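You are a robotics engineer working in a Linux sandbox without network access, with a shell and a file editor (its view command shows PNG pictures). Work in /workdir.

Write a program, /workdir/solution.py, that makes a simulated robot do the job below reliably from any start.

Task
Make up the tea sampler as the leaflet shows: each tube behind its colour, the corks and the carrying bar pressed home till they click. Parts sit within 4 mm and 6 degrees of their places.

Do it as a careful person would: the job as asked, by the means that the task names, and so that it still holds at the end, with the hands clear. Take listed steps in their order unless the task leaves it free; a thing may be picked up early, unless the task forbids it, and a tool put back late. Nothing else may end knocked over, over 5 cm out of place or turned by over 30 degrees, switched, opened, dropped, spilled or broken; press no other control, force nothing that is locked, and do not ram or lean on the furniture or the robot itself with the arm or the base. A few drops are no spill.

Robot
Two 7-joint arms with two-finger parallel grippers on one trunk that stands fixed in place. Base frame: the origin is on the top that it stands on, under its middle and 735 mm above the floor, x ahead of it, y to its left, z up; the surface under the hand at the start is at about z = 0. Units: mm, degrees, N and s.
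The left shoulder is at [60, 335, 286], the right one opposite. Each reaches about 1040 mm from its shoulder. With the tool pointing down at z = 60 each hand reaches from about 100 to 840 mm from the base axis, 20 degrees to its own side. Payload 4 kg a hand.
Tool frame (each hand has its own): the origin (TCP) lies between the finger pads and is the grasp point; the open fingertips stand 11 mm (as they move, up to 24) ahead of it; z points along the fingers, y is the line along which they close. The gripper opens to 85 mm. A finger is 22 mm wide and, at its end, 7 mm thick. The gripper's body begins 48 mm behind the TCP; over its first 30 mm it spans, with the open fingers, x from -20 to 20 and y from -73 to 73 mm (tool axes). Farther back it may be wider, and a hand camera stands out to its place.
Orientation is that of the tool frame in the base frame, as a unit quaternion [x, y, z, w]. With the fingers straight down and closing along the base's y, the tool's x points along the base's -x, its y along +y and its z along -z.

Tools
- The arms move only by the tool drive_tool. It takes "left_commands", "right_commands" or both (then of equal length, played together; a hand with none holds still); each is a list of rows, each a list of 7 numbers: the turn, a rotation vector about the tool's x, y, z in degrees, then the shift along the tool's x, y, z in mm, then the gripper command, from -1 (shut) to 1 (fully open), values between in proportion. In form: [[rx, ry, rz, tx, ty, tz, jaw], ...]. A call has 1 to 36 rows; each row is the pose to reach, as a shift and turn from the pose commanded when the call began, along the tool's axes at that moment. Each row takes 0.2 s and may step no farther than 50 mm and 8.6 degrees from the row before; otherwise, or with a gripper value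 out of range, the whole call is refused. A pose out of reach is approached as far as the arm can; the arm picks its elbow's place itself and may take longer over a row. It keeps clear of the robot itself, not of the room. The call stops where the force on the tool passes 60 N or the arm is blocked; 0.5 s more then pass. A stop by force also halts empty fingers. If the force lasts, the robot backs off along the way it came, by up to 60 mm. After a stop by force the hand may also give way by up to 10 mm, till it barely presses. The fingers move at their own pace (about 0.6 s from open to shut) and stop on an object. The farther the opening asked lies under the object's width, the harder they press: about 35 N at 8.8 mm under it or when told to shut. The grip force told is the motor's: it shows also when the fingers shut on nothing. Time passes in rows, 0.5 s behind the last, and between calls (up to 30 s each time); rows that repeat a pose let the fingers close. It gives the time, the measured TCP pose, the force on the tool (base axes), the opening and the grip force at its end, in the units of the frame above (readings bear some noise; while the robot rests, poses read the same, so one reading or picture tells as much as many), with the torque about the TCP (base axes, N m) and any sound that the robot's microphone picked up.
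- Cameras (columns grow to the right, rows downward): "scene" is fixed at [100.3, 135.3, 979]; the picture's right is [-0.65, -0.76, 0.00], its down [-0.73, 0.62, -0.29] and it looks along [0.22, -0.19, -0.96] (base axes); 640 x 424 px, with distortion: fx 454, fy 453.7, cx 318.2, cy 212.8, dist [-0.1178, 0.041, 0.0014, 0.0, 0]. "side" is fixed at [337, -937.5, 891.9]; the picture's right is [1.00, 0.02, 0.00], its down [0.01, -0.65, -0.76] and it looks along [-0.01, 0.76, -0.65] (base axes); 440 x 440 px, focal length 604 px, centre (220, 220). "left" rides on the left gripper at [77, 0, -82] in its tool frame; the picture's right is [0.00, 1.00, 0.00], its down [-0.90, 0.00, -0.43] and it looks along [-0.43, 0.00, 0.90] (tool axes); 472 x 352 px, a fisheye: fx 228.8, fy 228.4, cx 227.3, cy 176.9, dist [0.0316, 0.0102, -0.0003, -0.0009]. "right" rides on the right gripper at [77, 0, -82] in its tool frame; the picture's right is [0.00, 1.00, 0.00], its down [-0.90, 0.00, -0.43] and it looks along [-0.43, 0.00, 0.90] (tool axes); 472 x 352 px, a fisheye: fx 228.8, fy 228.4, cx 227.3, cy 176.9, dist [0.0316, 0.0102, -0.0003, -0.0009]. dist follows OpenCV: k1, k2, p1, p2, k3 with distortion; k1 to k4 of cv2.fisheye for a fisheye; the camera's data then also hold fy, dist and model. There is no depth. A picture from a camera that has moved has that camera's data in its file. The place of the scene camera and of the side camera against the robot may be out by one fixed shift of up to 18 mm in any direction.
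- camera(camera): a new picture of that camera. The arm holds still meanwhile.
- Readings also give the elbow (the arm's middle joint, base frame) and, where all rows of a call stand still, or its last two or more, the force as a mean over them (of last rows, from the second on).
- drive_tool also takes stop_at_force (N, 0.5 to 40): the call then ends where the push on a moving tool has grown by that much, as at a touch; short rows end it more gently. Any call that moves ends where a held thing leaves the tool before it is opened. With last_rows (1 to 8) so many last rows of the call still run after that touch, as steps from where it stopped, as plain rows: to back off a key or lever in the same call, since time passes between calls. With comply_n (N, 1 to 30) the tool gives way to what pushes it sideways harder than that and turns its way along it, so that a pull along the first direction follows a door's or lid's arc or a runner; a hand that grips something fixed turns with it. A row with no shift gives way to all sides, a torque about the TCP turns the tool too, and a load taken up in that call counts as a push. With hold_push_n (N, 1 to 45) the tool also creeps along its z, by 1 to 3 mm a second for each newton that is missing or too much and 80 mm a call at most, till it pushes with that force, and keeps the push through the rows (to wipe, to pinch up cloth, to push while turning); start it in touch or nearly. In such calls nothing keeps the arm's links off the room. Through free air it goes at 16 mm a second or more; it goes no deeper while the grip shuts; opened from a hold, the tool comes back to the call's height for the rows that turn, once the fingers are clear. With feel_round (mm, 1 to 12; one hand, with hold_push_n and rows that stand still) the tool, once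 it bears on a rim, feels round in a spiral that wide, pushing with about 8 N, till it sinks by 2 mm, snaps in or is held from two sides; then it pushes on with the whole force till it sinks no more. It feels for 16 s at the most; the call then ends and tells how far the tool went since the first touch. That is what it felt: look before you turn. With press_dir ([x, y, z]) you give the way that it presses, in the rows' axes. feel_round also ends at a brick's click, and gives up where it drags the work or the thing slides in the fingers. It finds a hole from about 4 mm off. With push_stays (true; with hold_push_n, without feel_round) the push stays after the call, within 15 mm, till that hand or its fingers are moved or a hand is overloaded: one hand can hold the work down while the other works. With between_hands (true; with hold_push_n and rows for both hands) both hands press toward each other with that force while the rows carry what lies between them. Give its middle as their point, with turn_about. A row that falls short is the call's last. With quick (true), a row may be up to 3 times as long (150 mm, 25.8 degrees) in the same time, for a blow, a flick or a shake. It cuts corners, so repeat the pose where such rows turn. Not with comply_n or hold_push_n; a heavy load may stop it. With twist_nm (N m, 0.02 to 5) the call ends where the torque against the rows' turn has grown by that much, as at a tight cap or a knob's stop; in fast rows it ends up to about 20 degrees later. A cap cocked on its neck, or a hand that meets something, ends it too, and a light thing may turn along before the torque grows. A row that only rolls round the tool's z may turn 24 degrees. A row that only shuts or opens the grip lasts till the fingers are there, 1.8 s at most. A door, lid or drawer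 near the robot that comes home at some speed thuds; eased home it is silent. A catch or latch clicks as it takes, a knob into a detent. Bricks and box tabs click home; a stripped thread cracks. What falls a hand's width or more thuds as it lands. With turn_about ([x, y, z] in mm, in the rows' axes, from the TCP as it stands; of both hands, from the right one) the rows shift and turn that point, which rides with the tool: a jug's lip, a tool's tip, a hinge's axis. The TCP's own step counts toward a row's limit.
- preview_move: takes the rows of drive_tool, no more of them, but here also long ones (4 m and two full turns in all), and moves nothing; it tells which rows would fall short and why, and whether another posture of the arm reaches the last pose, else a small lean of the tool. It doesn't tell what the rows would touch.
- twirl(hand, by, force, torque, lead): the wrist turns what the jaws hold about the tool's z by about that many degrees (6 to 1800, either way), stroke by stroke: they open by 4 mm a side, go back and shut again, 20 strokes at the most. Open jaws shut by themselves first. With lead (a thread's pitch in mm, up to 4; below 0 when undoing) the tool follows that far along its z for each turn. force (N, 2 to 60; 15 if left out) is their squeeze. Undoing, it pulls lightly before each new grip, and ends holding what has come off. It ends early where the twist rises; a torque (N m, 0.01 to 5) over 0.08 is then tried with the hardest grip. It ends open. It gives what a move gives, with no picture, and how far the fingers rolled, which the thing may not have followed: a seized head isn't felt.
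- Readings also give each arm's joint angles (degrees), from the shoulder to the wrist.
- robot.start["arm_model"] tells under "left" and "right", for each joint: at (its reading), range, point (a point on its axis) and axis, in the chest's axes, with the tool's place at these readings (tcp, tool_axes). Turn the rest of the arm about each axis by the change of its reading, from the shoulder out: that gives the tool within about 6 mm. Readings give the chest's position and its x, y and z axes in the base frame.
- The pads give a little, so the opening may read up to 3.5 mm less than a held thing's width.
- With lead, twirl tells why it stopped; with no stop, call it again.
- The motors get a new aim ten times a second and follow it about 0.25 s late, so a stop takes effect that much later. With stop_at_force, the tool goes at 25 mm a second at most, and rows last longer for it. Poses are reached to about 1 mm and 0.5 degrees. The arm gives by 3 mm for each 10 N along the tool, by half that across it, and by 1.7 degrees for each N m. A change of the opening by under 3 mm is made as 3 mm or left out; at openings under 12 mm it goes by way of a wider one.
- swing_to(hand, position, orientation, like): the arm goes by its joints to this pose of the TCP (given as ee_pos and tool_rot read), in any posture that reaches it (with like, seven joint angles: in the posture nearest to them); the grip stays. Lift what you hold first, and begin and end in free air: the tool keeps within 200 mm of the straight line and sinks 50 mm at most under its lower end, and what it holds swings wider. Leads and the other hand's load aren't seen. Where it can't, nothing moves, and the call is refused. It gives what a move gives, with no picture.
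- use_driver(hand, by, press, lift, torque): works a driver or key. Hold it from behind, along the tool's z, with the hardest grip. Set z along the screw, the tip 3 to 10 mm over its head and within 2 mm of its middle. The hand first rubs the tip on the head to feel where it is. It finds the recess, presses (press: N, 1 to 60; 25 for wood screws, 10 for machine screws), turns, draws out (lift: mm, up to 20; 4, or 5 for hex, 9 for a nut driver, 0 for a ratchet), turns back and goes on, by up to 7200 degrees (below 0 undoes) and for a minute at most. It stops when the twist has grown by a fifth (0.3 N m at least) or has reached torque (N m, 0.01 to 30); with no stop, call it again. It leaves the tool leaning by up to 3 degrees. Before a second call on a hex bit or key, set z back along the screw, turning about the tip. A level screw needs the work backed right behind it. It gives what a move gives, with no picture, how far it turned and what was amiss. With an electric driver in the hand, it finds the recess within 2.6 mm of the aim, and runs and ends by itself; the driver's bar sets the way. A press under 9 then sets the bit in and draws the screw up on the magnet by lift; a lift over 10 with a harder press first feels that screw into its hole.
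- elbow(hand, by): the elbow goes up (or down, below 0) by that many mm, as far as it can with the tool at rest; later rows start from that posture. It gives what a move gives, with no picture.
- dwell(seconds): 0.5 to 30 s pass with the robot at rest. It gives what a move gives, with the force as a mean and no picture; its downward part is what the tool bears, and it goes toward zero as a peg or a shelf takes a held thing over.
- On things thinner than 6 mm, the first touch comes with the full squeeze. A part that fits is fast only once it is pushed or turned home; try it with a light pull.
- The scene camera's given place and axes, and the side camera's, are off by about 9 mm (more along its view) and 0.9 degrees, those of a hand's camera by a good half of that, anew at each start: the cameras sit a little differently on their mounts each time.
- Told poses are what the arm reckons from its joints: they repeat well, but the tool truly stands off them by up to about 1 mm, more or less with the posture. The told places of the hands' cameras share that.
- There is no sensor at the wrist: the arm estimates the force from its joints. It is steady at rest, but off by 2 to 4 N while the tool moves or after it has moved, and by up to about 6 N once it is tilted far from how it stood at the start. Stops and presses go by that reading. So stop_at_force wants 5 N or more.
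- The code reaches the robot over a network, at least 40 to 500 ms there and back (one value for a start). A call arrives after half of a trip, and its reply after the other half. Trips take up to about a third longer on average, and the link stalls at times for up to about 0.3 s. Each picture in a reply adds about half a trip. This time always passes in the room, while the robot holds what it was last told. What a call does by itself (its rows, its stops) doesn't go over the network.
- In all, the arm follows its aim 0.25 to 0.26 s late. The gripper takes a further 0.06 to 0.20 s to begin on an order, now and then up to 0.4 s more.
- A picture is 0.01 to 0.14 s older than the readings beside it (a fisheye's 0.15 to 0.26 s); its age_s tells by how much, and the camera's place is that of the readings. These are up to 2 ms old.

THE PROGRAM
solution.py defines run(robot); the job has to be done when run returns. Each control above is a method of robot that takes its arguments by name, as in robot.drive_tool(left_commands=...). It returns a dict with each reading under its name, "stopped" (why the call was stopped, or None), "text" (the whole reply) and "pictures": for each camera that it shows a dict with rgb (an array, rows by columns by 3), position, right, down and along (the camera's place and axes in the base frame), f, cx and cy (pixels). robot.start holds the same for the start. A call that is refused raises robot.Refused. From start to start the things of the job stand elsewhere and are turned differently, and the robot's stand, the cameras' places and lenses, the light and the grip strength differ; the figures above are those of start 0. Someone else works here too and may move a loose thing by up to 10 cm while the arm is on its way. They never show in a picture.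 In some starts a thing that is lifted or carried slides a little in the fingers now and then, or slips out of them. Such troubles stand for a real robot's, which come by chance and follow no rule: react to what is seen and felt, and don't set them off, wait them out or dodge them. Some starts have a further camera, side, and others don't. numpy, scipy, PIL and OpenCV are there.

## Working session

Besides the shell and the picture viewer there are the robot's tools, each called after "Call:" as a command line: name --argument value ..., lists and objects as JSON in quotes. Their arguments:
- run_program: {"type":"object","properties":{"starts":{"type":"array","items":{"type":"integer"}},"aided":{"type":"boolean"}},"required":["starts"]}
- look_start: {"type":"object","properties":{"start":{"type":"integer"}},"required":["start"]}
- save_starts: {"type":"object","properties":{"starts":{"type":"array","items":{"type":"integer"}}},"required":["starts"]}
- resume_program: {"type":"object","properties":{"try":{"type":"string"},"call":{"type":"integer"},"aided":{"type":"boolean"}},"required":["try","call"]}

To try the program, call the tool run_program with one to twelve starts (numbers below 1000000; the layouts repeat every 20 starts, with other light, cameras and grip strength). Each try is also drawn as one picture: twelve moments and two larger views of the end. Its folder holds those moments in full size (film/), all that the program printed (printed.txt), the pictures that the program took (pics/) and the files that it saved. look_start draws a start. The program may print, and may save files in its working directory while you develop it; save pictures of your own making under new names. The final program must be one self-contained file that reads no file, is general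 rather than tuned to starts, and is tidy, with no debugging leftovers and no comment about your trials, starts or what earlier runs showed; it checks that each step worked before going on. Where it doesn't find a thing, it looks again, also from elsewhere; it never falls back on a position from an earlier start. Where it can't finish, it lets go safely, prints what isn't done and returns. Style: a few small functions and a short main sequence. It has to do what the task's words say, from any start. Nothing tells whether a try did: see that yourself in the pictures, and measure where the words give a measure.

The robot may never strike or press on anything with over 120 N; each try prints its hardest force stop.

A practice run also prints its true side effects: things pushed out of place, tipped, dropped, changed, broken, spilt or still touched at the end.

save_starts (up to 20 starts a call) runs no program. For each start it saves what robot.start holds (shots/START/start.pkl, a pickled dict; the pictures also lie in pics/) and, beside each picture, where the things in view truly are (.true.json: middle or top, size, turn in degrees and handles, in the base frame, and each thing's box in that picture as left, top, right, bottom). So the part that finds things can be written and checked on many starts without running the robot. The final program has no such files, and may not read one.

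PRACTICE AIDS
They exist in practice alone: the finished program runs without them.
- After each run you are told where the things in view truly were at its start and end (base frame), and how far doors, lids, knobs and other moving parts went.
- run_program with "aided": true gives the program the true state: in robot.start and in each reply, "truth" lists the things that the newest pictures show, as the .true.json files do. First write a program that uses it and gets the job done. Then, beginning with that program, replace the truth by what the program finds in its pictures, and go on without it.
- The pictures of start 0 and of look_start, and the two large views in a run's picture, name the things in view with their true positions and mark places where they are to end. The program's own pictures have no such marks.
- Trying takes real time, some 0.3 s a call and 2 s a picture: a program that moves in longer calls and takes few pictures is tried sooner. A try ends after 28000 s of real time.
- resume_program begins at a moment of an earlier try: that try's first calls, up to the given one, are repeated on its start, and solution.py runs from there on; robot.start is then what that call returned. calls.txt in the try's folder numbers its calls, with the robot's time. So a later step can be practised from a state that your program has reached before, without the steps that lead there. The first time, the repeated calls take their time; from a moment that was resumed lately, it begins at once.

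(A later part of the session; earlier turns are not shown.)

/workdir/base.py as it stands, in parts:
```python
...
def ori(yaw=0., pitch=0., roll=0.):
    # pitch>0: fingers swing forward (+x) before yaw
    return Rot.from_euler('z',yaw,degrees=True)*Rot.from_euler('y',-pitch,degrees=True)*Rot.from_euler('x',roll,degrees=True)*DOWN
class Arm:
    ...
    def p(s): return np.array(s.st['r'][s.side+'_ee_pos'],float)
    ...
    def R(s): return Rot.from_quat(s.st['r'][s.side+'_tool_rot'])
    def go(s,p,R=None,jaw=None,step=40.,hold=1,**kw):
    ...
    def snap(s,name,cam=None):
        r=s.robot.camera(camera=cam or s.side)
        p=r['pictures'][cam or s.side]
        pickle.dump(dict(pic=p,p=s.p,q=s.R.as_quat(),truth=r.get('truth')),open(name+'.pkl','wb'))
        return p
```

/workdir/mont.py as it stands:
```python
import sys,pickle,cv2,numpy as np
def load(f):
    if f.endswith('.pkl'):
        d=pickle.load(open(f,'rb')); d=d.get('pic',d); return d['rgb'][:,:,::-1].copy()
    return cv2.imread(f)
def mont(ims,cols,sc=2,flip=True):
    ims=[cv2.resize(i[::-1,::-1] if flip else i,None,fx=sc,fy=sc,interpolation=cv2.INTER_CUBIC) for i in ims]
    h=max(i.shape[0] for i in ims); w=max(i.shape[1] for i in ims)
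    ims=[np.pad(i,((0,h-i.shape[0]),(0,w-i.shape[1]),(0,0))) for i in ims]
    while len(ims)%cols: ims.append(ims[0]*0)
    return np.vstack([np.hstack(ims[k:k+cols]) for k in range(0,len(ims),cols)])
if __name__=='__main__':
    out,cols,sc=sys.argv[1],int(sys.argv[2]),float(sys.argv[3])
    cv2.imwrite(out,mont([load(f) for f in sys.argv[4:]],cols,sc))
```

View /workdir/v/l.png

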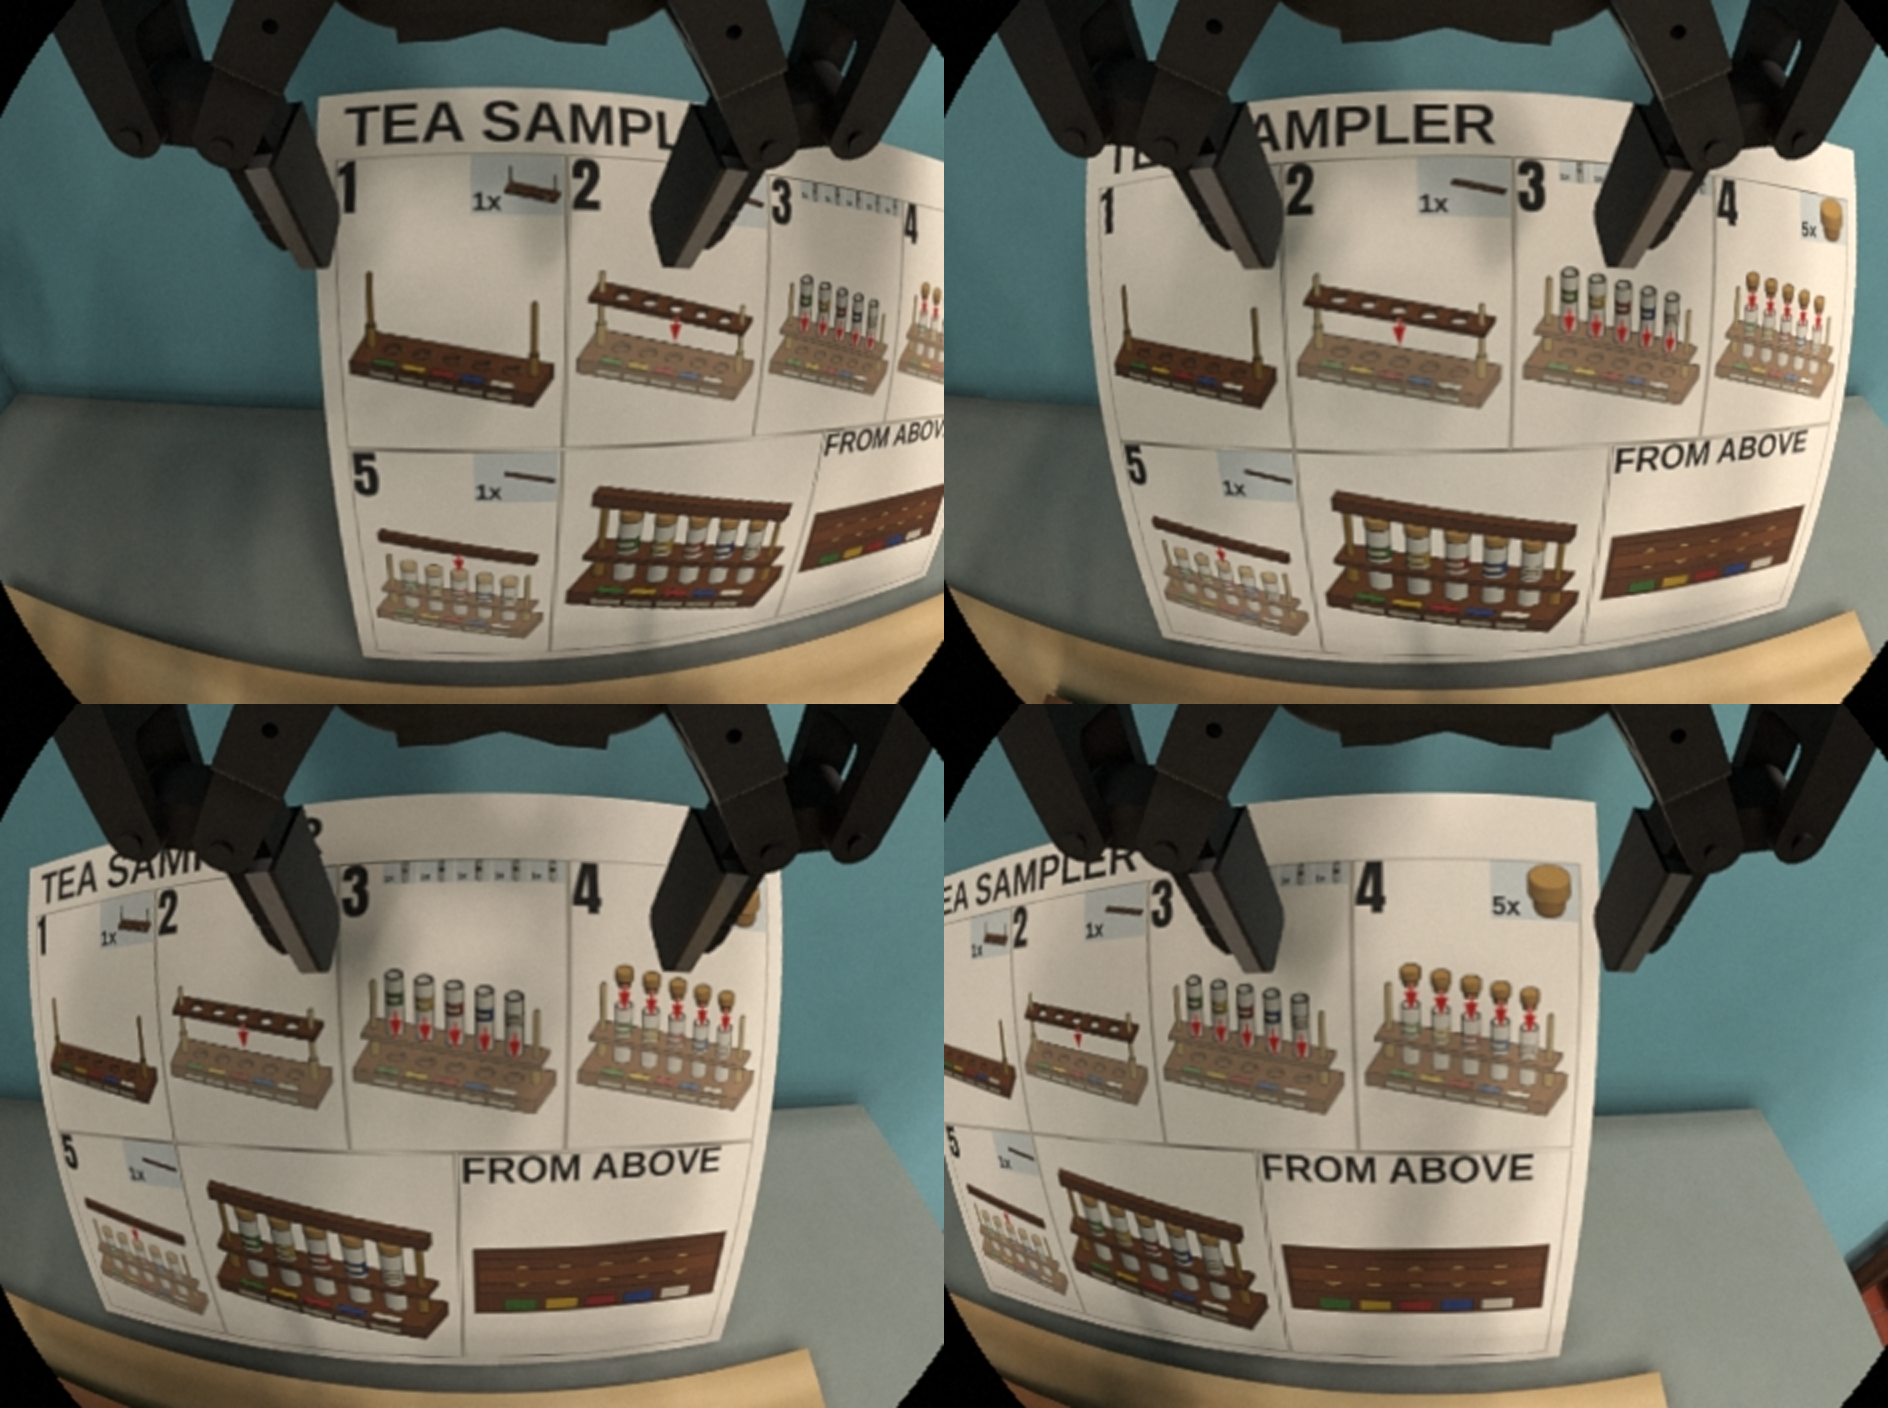

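View /workdir/v/a.png

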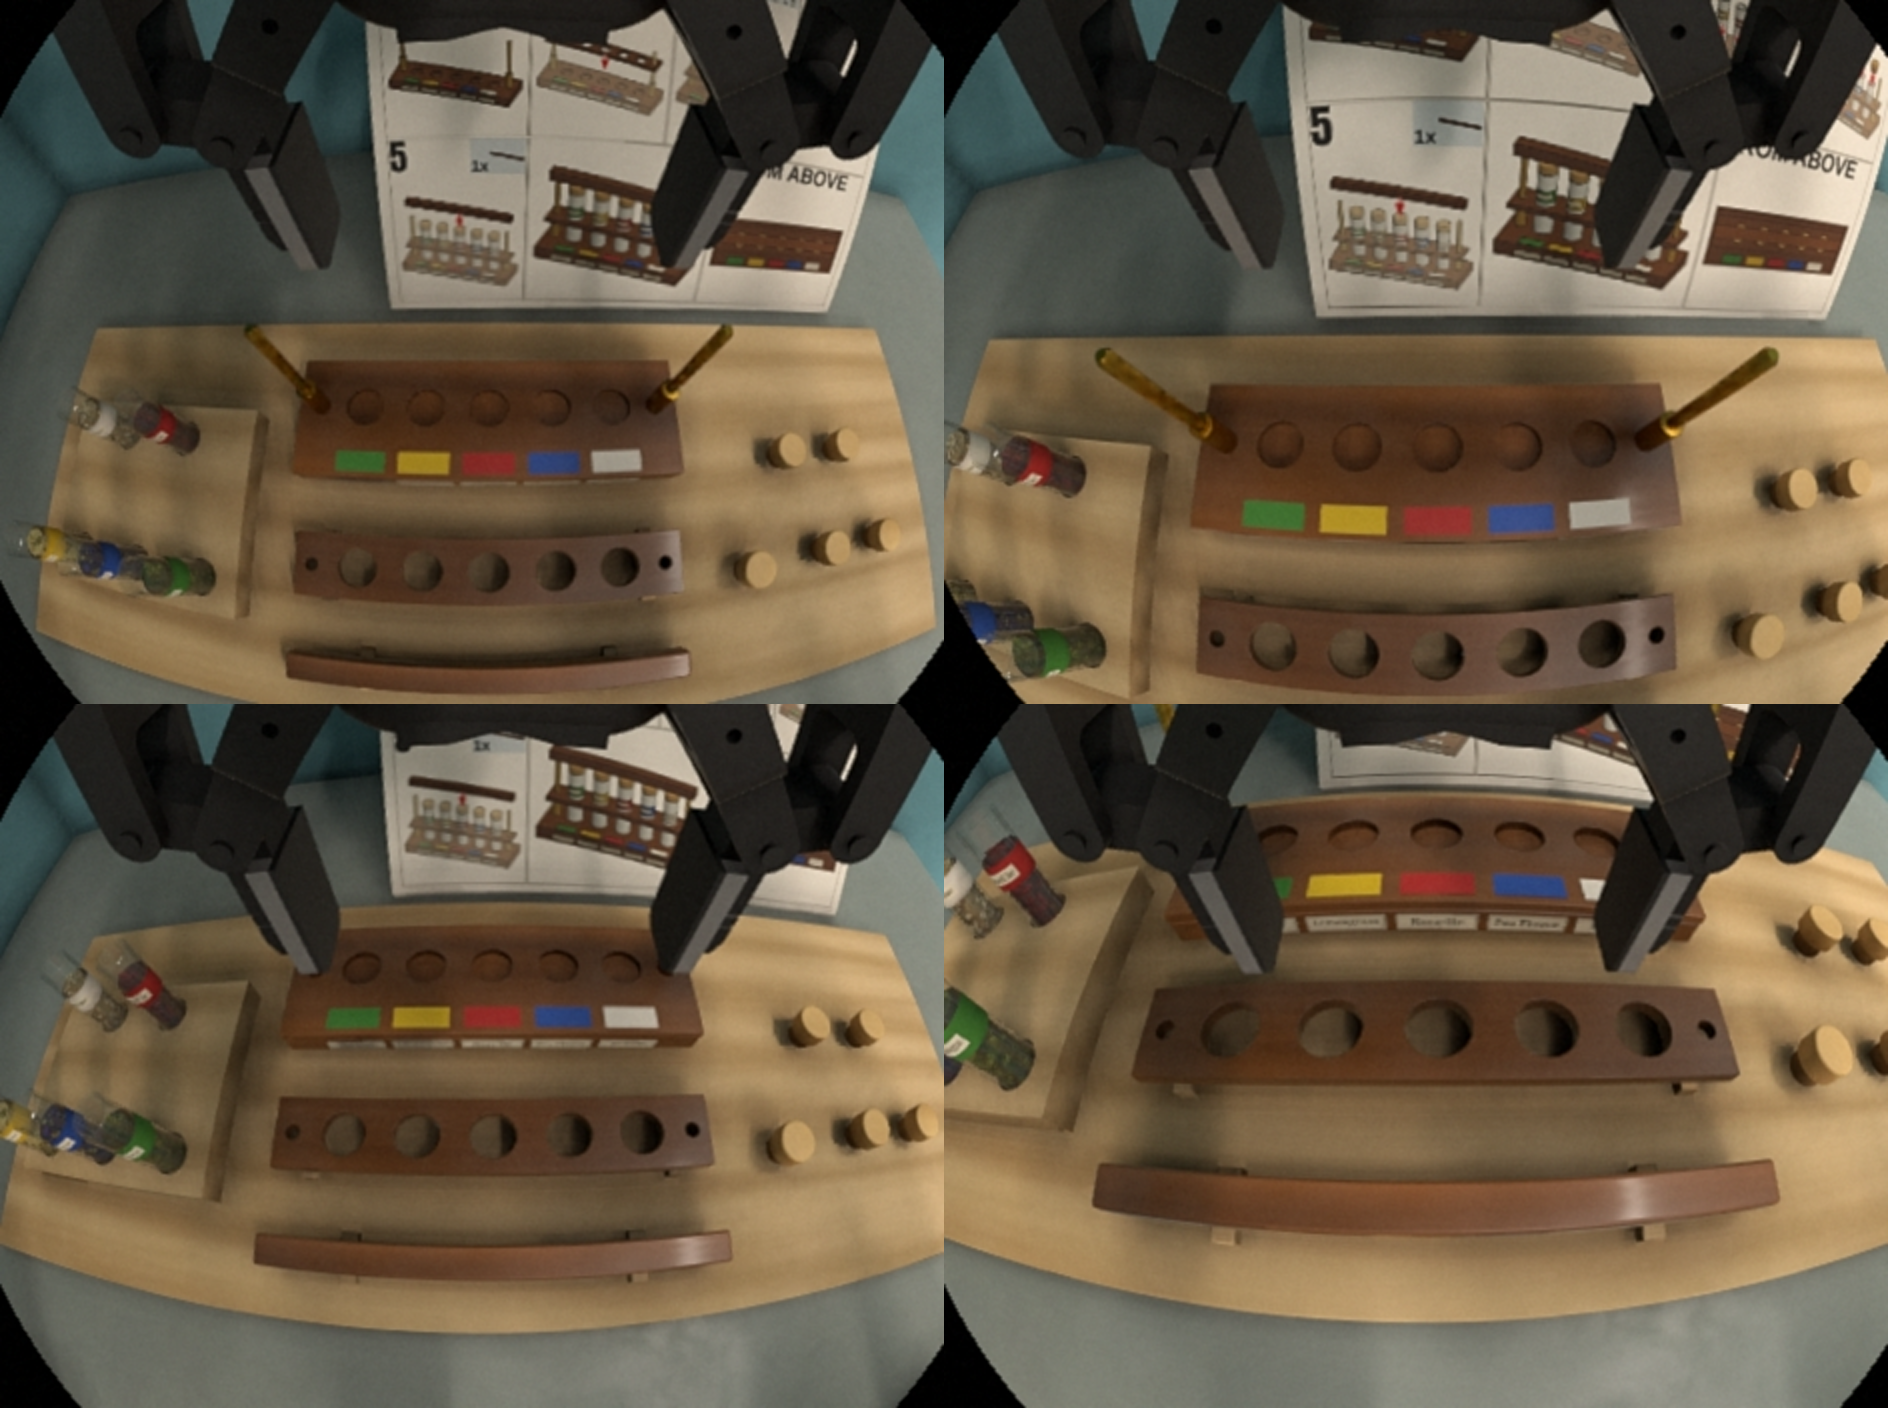

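View /workdir/v/b.png

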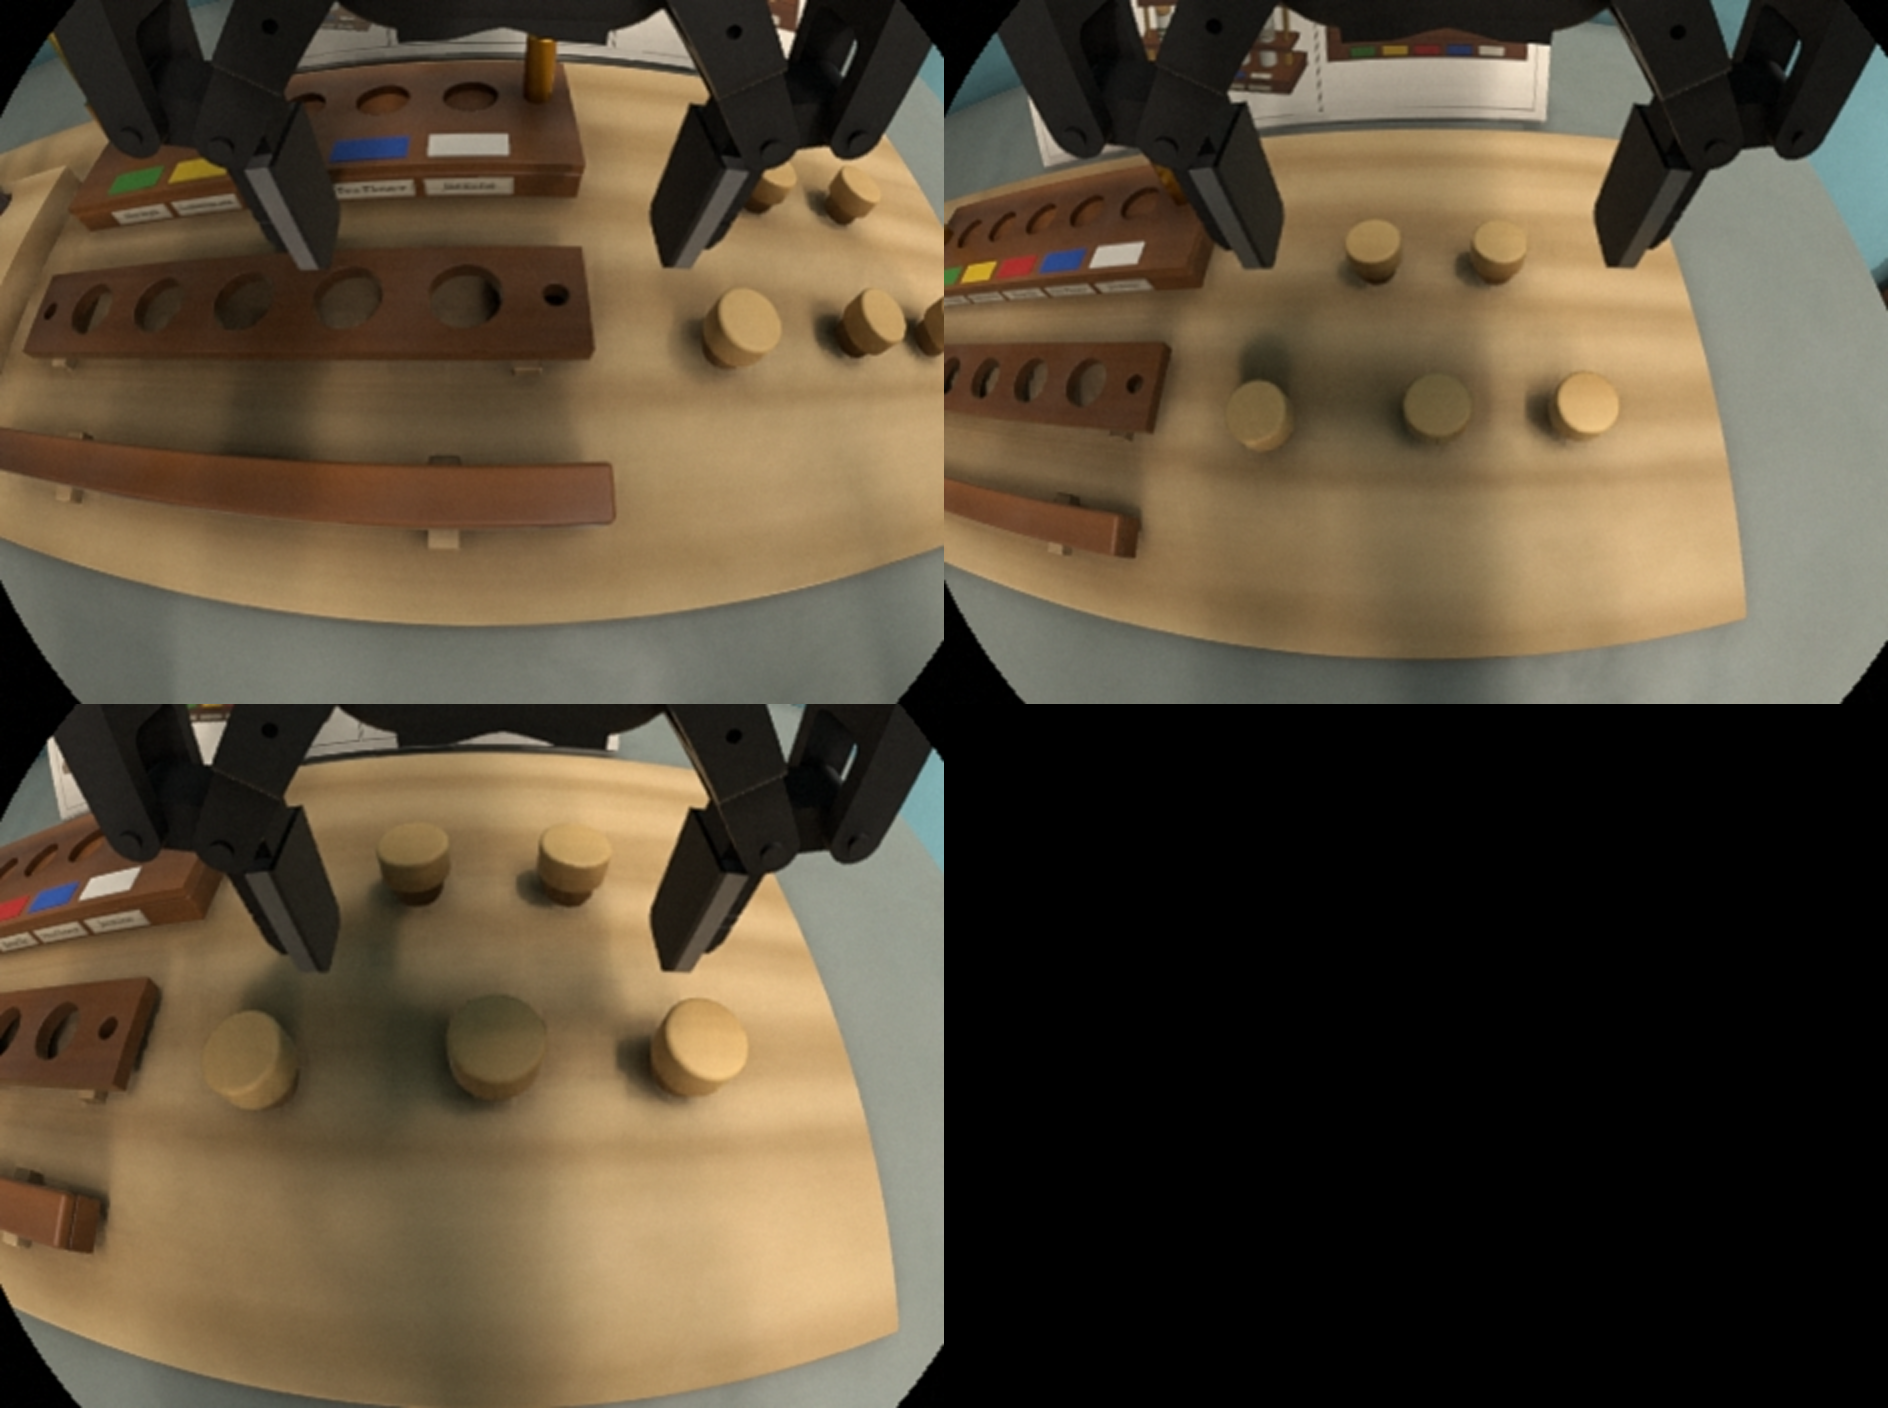

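View /workdir/v/c.png

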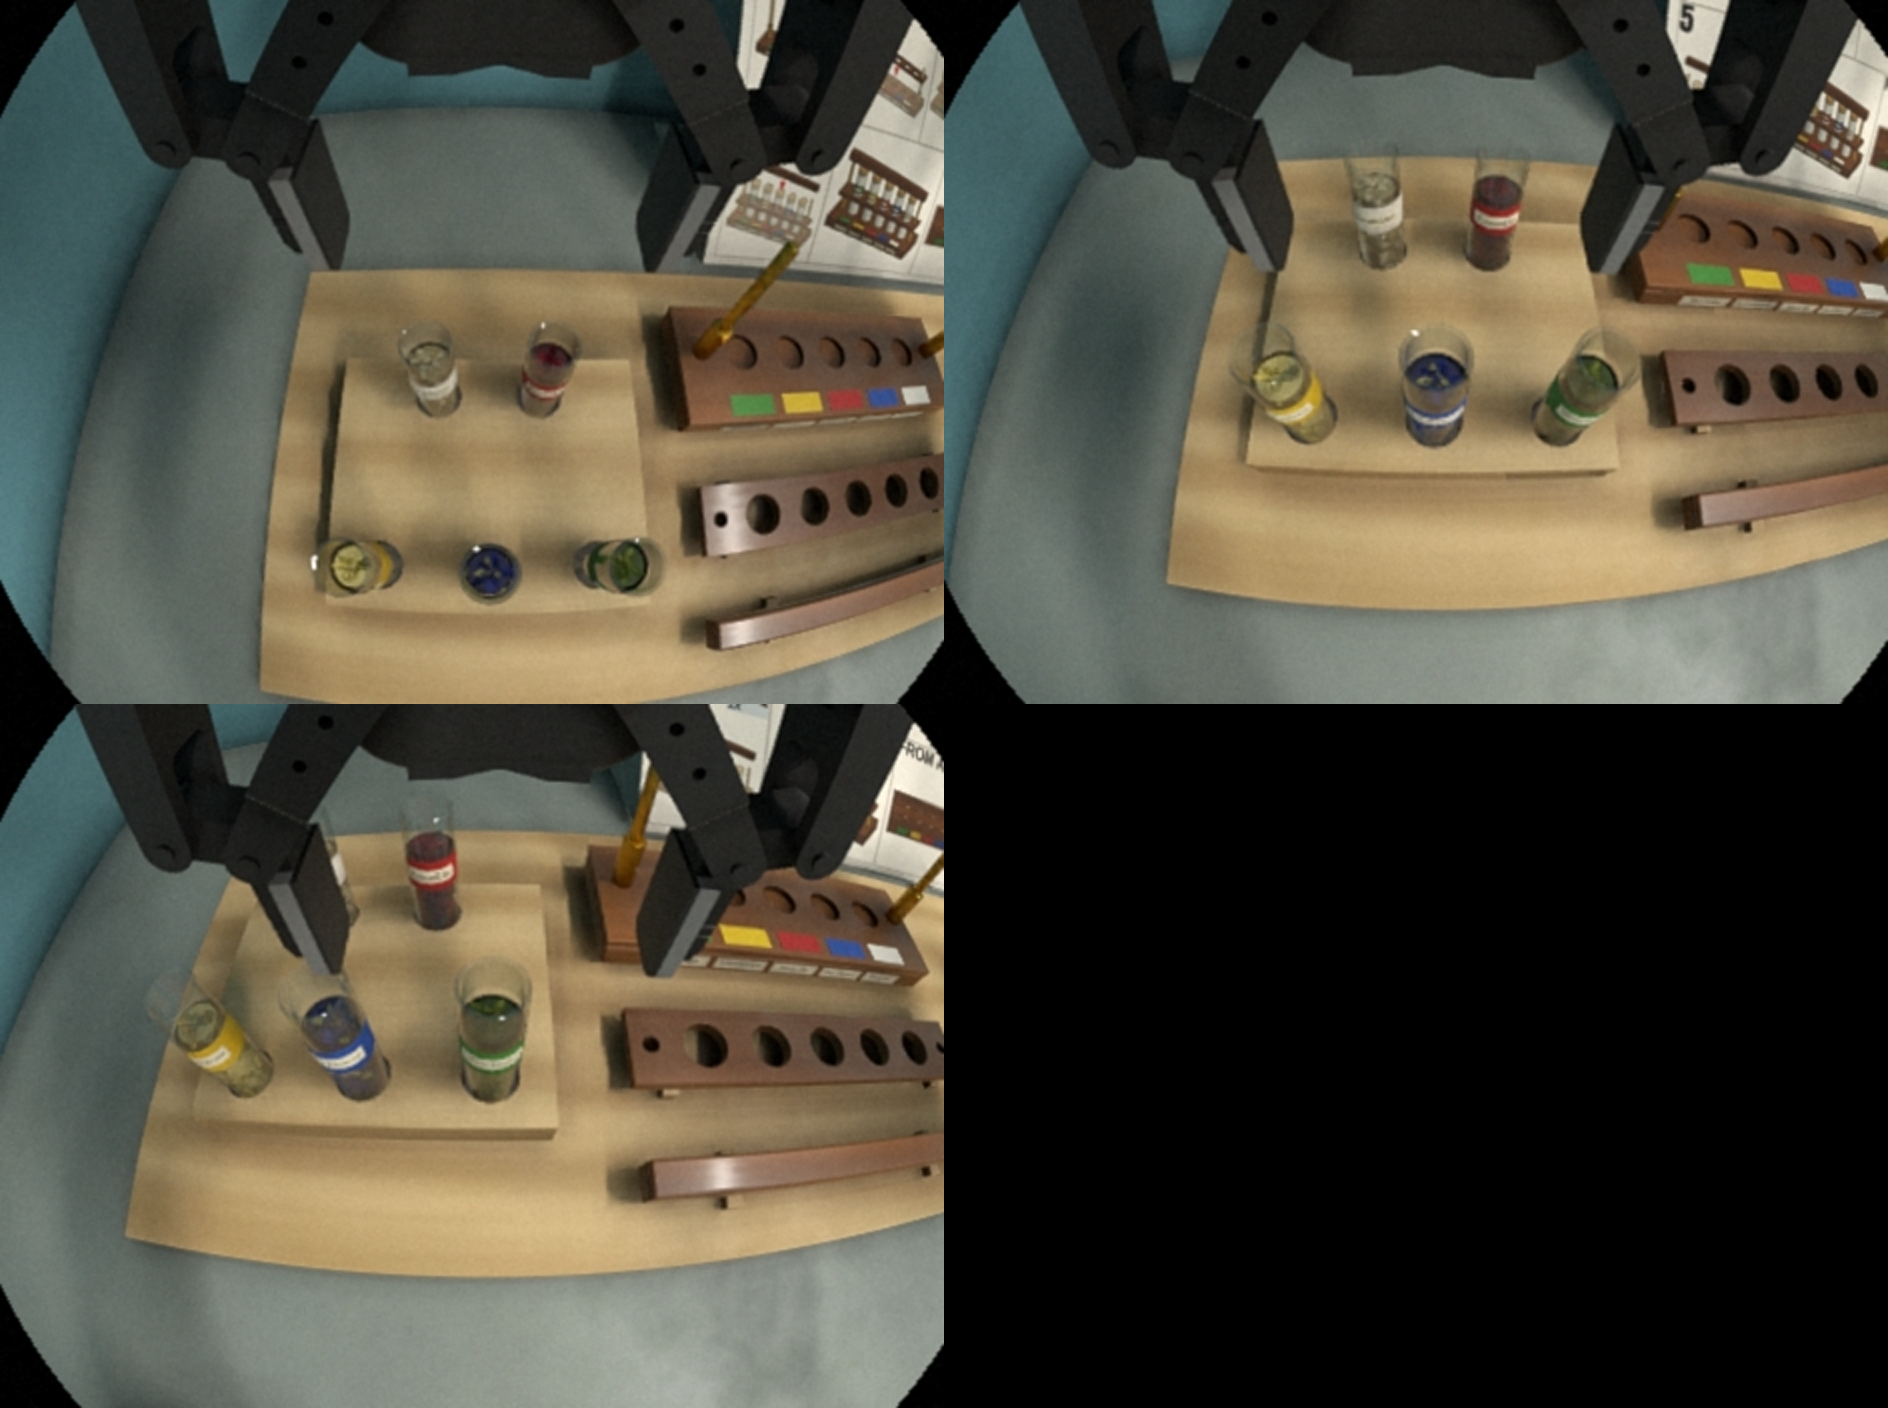

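```bash
cd /workdir; cat base.py > solution.py; cat >> solution.py <<'E'
def run(robot):
    st={'r':robot.start}
    L=Arm(robot,'left',st); R=Arm(robot,'right',st)
    def tour(A,tag):
        k=0
        for (x,y,z,yaw,pi,ro) in [(400,-4,250,0,0,0),(420,-4,190,0,0,0),(400,-4,190,45,0,0),(380,30,190,90,0,0),(400,-60,190,90,0,0),(400,80,190,90,0,0),(311,-4,120,90,0,0),(400,-4,200,45,0,0),(400,-4,200,-45,0,0),(380,-30,190,-75,0,0),(400,-4,200,0,-20,0),(360,-4,190,0,20,0),(330,-4,150,0,35,0),(400,60,200,0,0,-20),(400,-60,200,0,0,20)]:
            A.go([A.p[0],A.p[1],max(A.p[2],z)],hold=0) if A.p[2]<z-20 else None
            r=A.go([x,y,z],ori(yaw,pi,ro),hold=2); print('   ',r[A.side+'_joint angles'],r[A.side+'_elbow'],r.get(A.side+" joints allow a turn about the tool's z of"),np.round((A.R*ori(yaw,pi,ro).inv()).as_rotvec(degrees=True),2)); A.snap(f'{tag}{k:02d}'); k+=1
    L.go([350,330,300],ori())
    tour(R,'r')
    R.go([350,-330,300],ori())
    tour(L,'l')
    L.go([350,330,300],ori())
E
```

```text
(no output)
```

Call:
run_program --starts '[0]'

```text
start 0: the program ran to its end; ended at 94 s after 67 calls; force stops 0; side effects: none; picture: runs/004_start0/film.png
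truly, at the start (base frame, mm): hole plate middle [311.0, -4.0, 21.0], turned -90.0 degrees; green tea tube middle [291.0, 196.0, 57.0], turned -90.0 degrees; yellow tea tube middle [291.0, 316.0, 57.0], turned -90.0 degrees; red tea tube middle [391.0, 226.0, 57.0], turned -90.0 degrees; blue tea tube middle [291.0, 256.0, 57.0], turned -90.0 degrees; white tea tube middle [391.0, 286.0, 57.0], turned -90.0 degrees; cork middle [297.0, -191.0, 22.0], turned 29.0 degrees; cork middle [301.0, -264.0, 22.0], turned -90.0 degrees; cork middle [301.0, -324.0, 22.0], turned -90.0 degrees; cork middle [381.0, -234.0, 22.0], turned -90.0 degrees; cork middle [381.0, -294.0, 22.0], turned -90.0 degrees; carrying bar middle [241.0, -4.0, 26.0], turned -90.0 degrees; sampler rack middle [413.0, -4.0, 79.0], turned -90.0 degrees; sampler work board middle [351.0, -4.0, 16.0], turned -90.0 degrees; sampler leaflet middle [614.0, -133.0, 133.0], turned -90.0 degrees
truly, at the end (base frame, mm): hole plate middle [311.0, -4.0, 21.0], turned -90.0 degrees; green tea tube middle [291.0, 196.0, 57.0], turned -90.0 degrees; yellow tea tube middle [291.0, 316.0, 57.0], turned -90.0 degrees; red tea tube middle [391.0, 226.0, 57.0], turned -90.0 degrees; blue tea tube middle [291.0, 256.0, 57.0], turned -90.0 degrees; white tea tube middle [391.0, 286.0, 57.0], turned -90.0 degrees; cork middle [297.0, -191.0, 22.0], turned 29.0 degrees; cork middle [301.0, -264.0, 22.0], turned -90.0 degrees; cork middle [301.0, -324.0, 22.0], turned -90.0 degrees; cork middle [381.0, -234.0, 22.0], turned -90.0 degrees; cork middle [381.0, -294.0, 22.0], turned -90.0 degrees; carrying bar middle [241.0, -4.0, 26.0], turned -90.0 degrees; sampler leaflet middle [614.0, -133.0, 133.0], turned -90.0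 degrees; sampler work board middle [351.0, -4.0, 16.0], turned -90.0 degrees; sampler rack middle [413.0, -4.0, 79.0], turned -90.0 degrees
1.8, 27.9, -30.9, 97.3, 16.2, 59.3, 31.7] [242.0, 264.1, 659.0] [190.0, -280.0] [-0.   -0.    0.16]
left go [400 -60 190] -> [399.1, -59.5, 189.4] F [1.2, -0.2, 0.0] w 85.2 None t 59.8 []
    [32.0, 37.1, -29.0, 81.3, 18.6, 66.4, 26.4] [276.1, 202.0, 623.2] [180.0, -260.0] [-0.   -0.    0.16]
left go [400  80 190] -> [400.6, 79.9, 190.1] F [0.7, 1.2, -0.4] w 85.2 None t 62.0 []
    [14.3, 25.9, -30.9, 100.5, 15.5, 57.8, 39.5] [236.9, 291.0, 666.0] [180.0, -290.0] [ 0.    0.   -0.49]
left go [311  -4 120] -> [311.6, -4.0, 119.9] F [-0.1, -0.5, -1.0] w 85.2 None t 64.3 []
    [33.1, 31.8, -28.2, 106.9, 19.9, 46.3, 18.3] [246.9, 215.0, 644.9] [200.0, -270.0] [0.   0.16 0.  ]
left go [311.6  -4.  200. ] -> [311.6, -3.7, 200.8] F [1.0, -0.3, -0.1] w 85.2 None t 66.0 []
left go [400  -4 200] -> [399.9, -4.3, 199.2] F [0.4, 0.0, 0.9] w 85.2 None t 68.5 []
    [18.7, 34.9, -42.1, 88.5, 24.9, 66.3, 69.1] [287.0, 260.9, 633.0] [140.0, -320.0] [ 0.15 -0.06  0.03]
left go [400  -4 200] -> [399.9, -4.1, 200.3] F [0.1, 0.2, 0.1] w 85.2 None t 72.5 []
    [8.9, 43.8, -64.3, 88.3, 40.5, 73.7, 146.3] [344.8, 294.9, 592.9] [50.0, -360.0] [-0.11  0.04  0.08]
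left go [380 -30 190] -> [380.0, -29.9, 189.6] F [0.4, 0.5, -0.7] w 85.2 None t 74.9 []
    [11.4, 49.0, -70.6, 88.0, 46.8, 76.8, 168.2] [369.1, 277.0, 566.0] [20.0, -360.0] [-0.02  0.16 -0.05]
left go [400  -4 200] -> [399.3, -3.9, 199.9] F [2.2, 1.5, -2.1] w 85.2 None t 78.6 []
    [11.5, 50.2, -54.2, 72.0, 21.9, 86.0, 118.7] [375.0, 273.9, 558.9] [80.0, -350.0] [0.04 0.04 0.23]
left go [360  -4 190] -> [360.8, -4.2, 190.0] F [-0.1, -1.5, -0.5] w 85.2 None t 81.2 []
    [28.0, 26.8, -44.0, 108.2, 47.8, 54.3, 82.7] [227.0, 249.0, 663.1] [110.0, -340.0] [ 0.23 -0.17  0.04]
left go [330  -4 150] -> [330.3, -3.5, 150.2] F [0.7, -1.8, 0.9] w 85.2 None t 83.3 []
    [56.7, 26.8, -23.1, 122.1, 68.2, 48.4, 48.6] [168.0, 175.9, 661.8] [130.0, -310.0] [-0.18  0.09 -0.18]
left go [330.3  -3.5 200. ] -> [329.7, -4.0, 200.2] F [1.1, -3.0, 0.6] w 85.2 None t 84.8 []
left go [400  60 200] -> [400.3, 60.2, 199.8] F [0.8, -0.8, 0.3] w 85.2 None t 87.2 []
    [-17.8, 32.7, -64.1, 108.6, 20.2, 44.0, 128.1] [268.8, 406.8, 642.7] [90.0, -360.0] [ 0.3  -0.11  0.02]
left go [400 -60 200] -> [399.8, -59.7, 200.6] F [1.7, 1.5, 1.1] w 85.2 None t 89.9 []
    [39.0, 50.7, -39.1, 60.5, 35.7, 96.7, 106.5] [315.0, 131.9, 555.1] [80.0, -340.0] [-0.3  -0.13  0.09]
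left go [350 330 300] -> [351.1, 329.2, 301.6] F [1.7, 0.3, 0.7] w 85.2 None t 94.0 []
```

```bash
cd /workdir; head -36 runs/004_start0/printed.txt | cut -c1-150; R=runs/004_start0; python3 mont.py v/a.png 4 1 $R/r??.pkl
```

```text
left go [350 330 300] -> [349.9, 330.3, 300.4] F [2.6, 0.4, 0.2] w 85.2 None t 3.4 []
right go [400  -4 250] -> [399.8, -3.5, 249.6] F [1.1, 0.9, -0.6] w 85.2 None t 5.8 []
    [10.2, 36.4, -58.3, 84.1, 31.3, 76.8, 109.3] [303.1, -295.1, 627.9] [320.0, -90.0] [ 0.    0.   -0.11]
right go [420  -4 190] -> [419.7, -4.6, 190.3] F [0.8, -0.4, -0.6] w 85.2 None t 7.6 []
    [10.6, 41.3, -55.1, 87.6, 35.3, 69.7, 108.4] [330.8, -287.9, 605.0] [360.0, -90.0] [ 0.    0.   -0.11]
right go [400  -4 190] -> [401.0, -3.8, 190.2] F [1.6, 1.9, -1.7] w 85.2 None t 10.4 []
    [6.9, 45.8, -66.9, 90.0, 43.1, 73.7, 144.7] [356.2, -303.3, 584.1] [360.0, -50.0] [0.06 0.15 0.03]
right go [380  30 190] -> [379.3, 30.1, 189.7] F [1.1, 0.7, 0.8] w 85.2 None t 13.1 []
    [9.6, 57.6, -83.9, 88.0, 57.2, 85.9, 175.6] [409.0, -281.9, 516.1] [360.0, -10.0] [0.   0.16 0.16]
right go [400 -60 190] -> [399.8, -60.1, 190.2] F [1.2, 1.3, -0.7] w 85.2 None t 15.1 []
    [-4.7, 62.1, -95.4, 97.9, 62.2, 91.2, 175.3] [427.1, -372.9, 488.0] [360.0, -10.0] [-0.16 -0.49  0.16]
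right go [400  80 190] -> [400.7, 79.7, 189.7] F [-0.9, 1.0, -1.3] w 85.2 None t 17.4 []
    [16.6, 65.9, -90.2, 76.8, 66.5, 95.4, 175.5] [428.9, -232.0, 463.1] [360.0, 0.0] [0.08 0.08 0.16]
right go [311  -4 120] -> [310.2, -3.8, 120.9] F [1.6, 0.9, -1.7] w 85.2 None t 19.6 []
    [8.1, 66.6, -90.5, 107.2, 67.3, 83.8, 155.4] [440.9, -288.0, 458.9] [360.0, -20.0] [-0.08  0.08 -0.49]
right go [310.2  -3.8 200. ] -> [309.9, -3.3, 200.1] F [1.9, 2.1, -1.3] w 85.2 None t 21.2 []
right go [400  -4 200] -> [400.4, -4.3, 199.8] F [0.6, 1.8, -0.9] w 85.2 None t 23.5 []
    [3.6, 57.8, -87.0, 89.2, 57.5, 87.7, 134.0] [413.2, -319.1, 516.0] [360.0, -50.0] [0.17 0.19 0.28]
right go [400  -4 200] -> [400.4, -3.6, 199.8] F [0.4, 1.7, -0.8] w 85.2 None t 27.6 []
    [6.5, 45.9, -68.9, 89.2, 43.7, 75.7, 54.0] [356.9, -306.0, 583.1] [320.0, -140.0] [-0.11  0.04 -0.18]
right go [380 -30 190] -> [380.0, -30.5, 189.8] F [0.7, 3.0, 0.4] w 85.2 None t 29.9 []
    [4.7, 39.5, -63.4, 97.0, 38.2, 67.9, 27.0] [323.1, -316.8, 614.0] [300.0, -170.0] [-0.14 -0.18  0.21]
right go [400  -4 200] -> [399.2, -3.4, 200.2] F [0.6, 1.4, -0.3] w 85.2 None t 33.6 []
    [4.8, 62.7, -80.8, 72.8, 41.7, 94.8, 103.6] [430.0, -308.9, 485.0] [360.0, -90.0] [ 0.09  0.17 -0.13]
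right go [360  -4 190] -> [360.5, -4.2, 190.1] F [1.6, -0.1, -0.7] w 85.2 None t 36.2 []
    [11.9, 41.1, -74.9, 109.6, 65.1, 71.6, 68.3] [328.1, -283.9, 606.8] [340.0, -110.0] [ 0.32 -0.15  0.17]
right go [330  -4 150] -> [330.3, -4.6, 150.3] F [1.8, 1.0, 0.1] w 85.2 None t 38.1 []
    [36.3, 35.8, -53.4, 122.4, 77.0, 65.8, 41.2] [260.0, -193.1, 630.1] [220.0, -130.0] [-0.04 -0.17 -0.25]
right go [330.3  -4.6 200. ] -> [330.1, -3.8, 199.4] F [0.2, 1.3, -1.2] w 85.2 None t 39.6 []
right go [400  60 200] -> [400.1, 59.9, 200.2] F [1.0, 1.4, 0.6] w 85.2 None t 41.9 []
    [34.3, 56.5, -56.1, 59.3, 47.6, 103.4, 100.1] [352.0, -141.0, 523.0] [340.0, -80.0] [-0.51  0.13  0.09]
right go [400 -60 200] -> [399.7, -59.9, 198.6] F [1.1, 1.3, -0.6] w 85.2 None t 44.6 []
    [-23.7, 46.8, -83.6, 109.0, 43.6, 52.8, 106.6] [332.9, -462.0, 578.0] [350.0, -90.0] [ 0.39 -0.15  0.21]
right go [ 350 -330  300] -> [349.4, -329.8, 301.4] F [1.3, 2.0, -0.5] w 85.2 None t 47.4 []
left go [400  -4 250] -> [400.8, -3.8, 249.4] F [1.0, 0.6, -0.3] w 85.2 None t 50.4 []
    [12.2, 36.1, -55.8, 83.1, 30.1, 76.5, 110.1] [300.1, 285.8, 628.9] [90.0, -320.0] [-0.11 -0.11  0.23]
```

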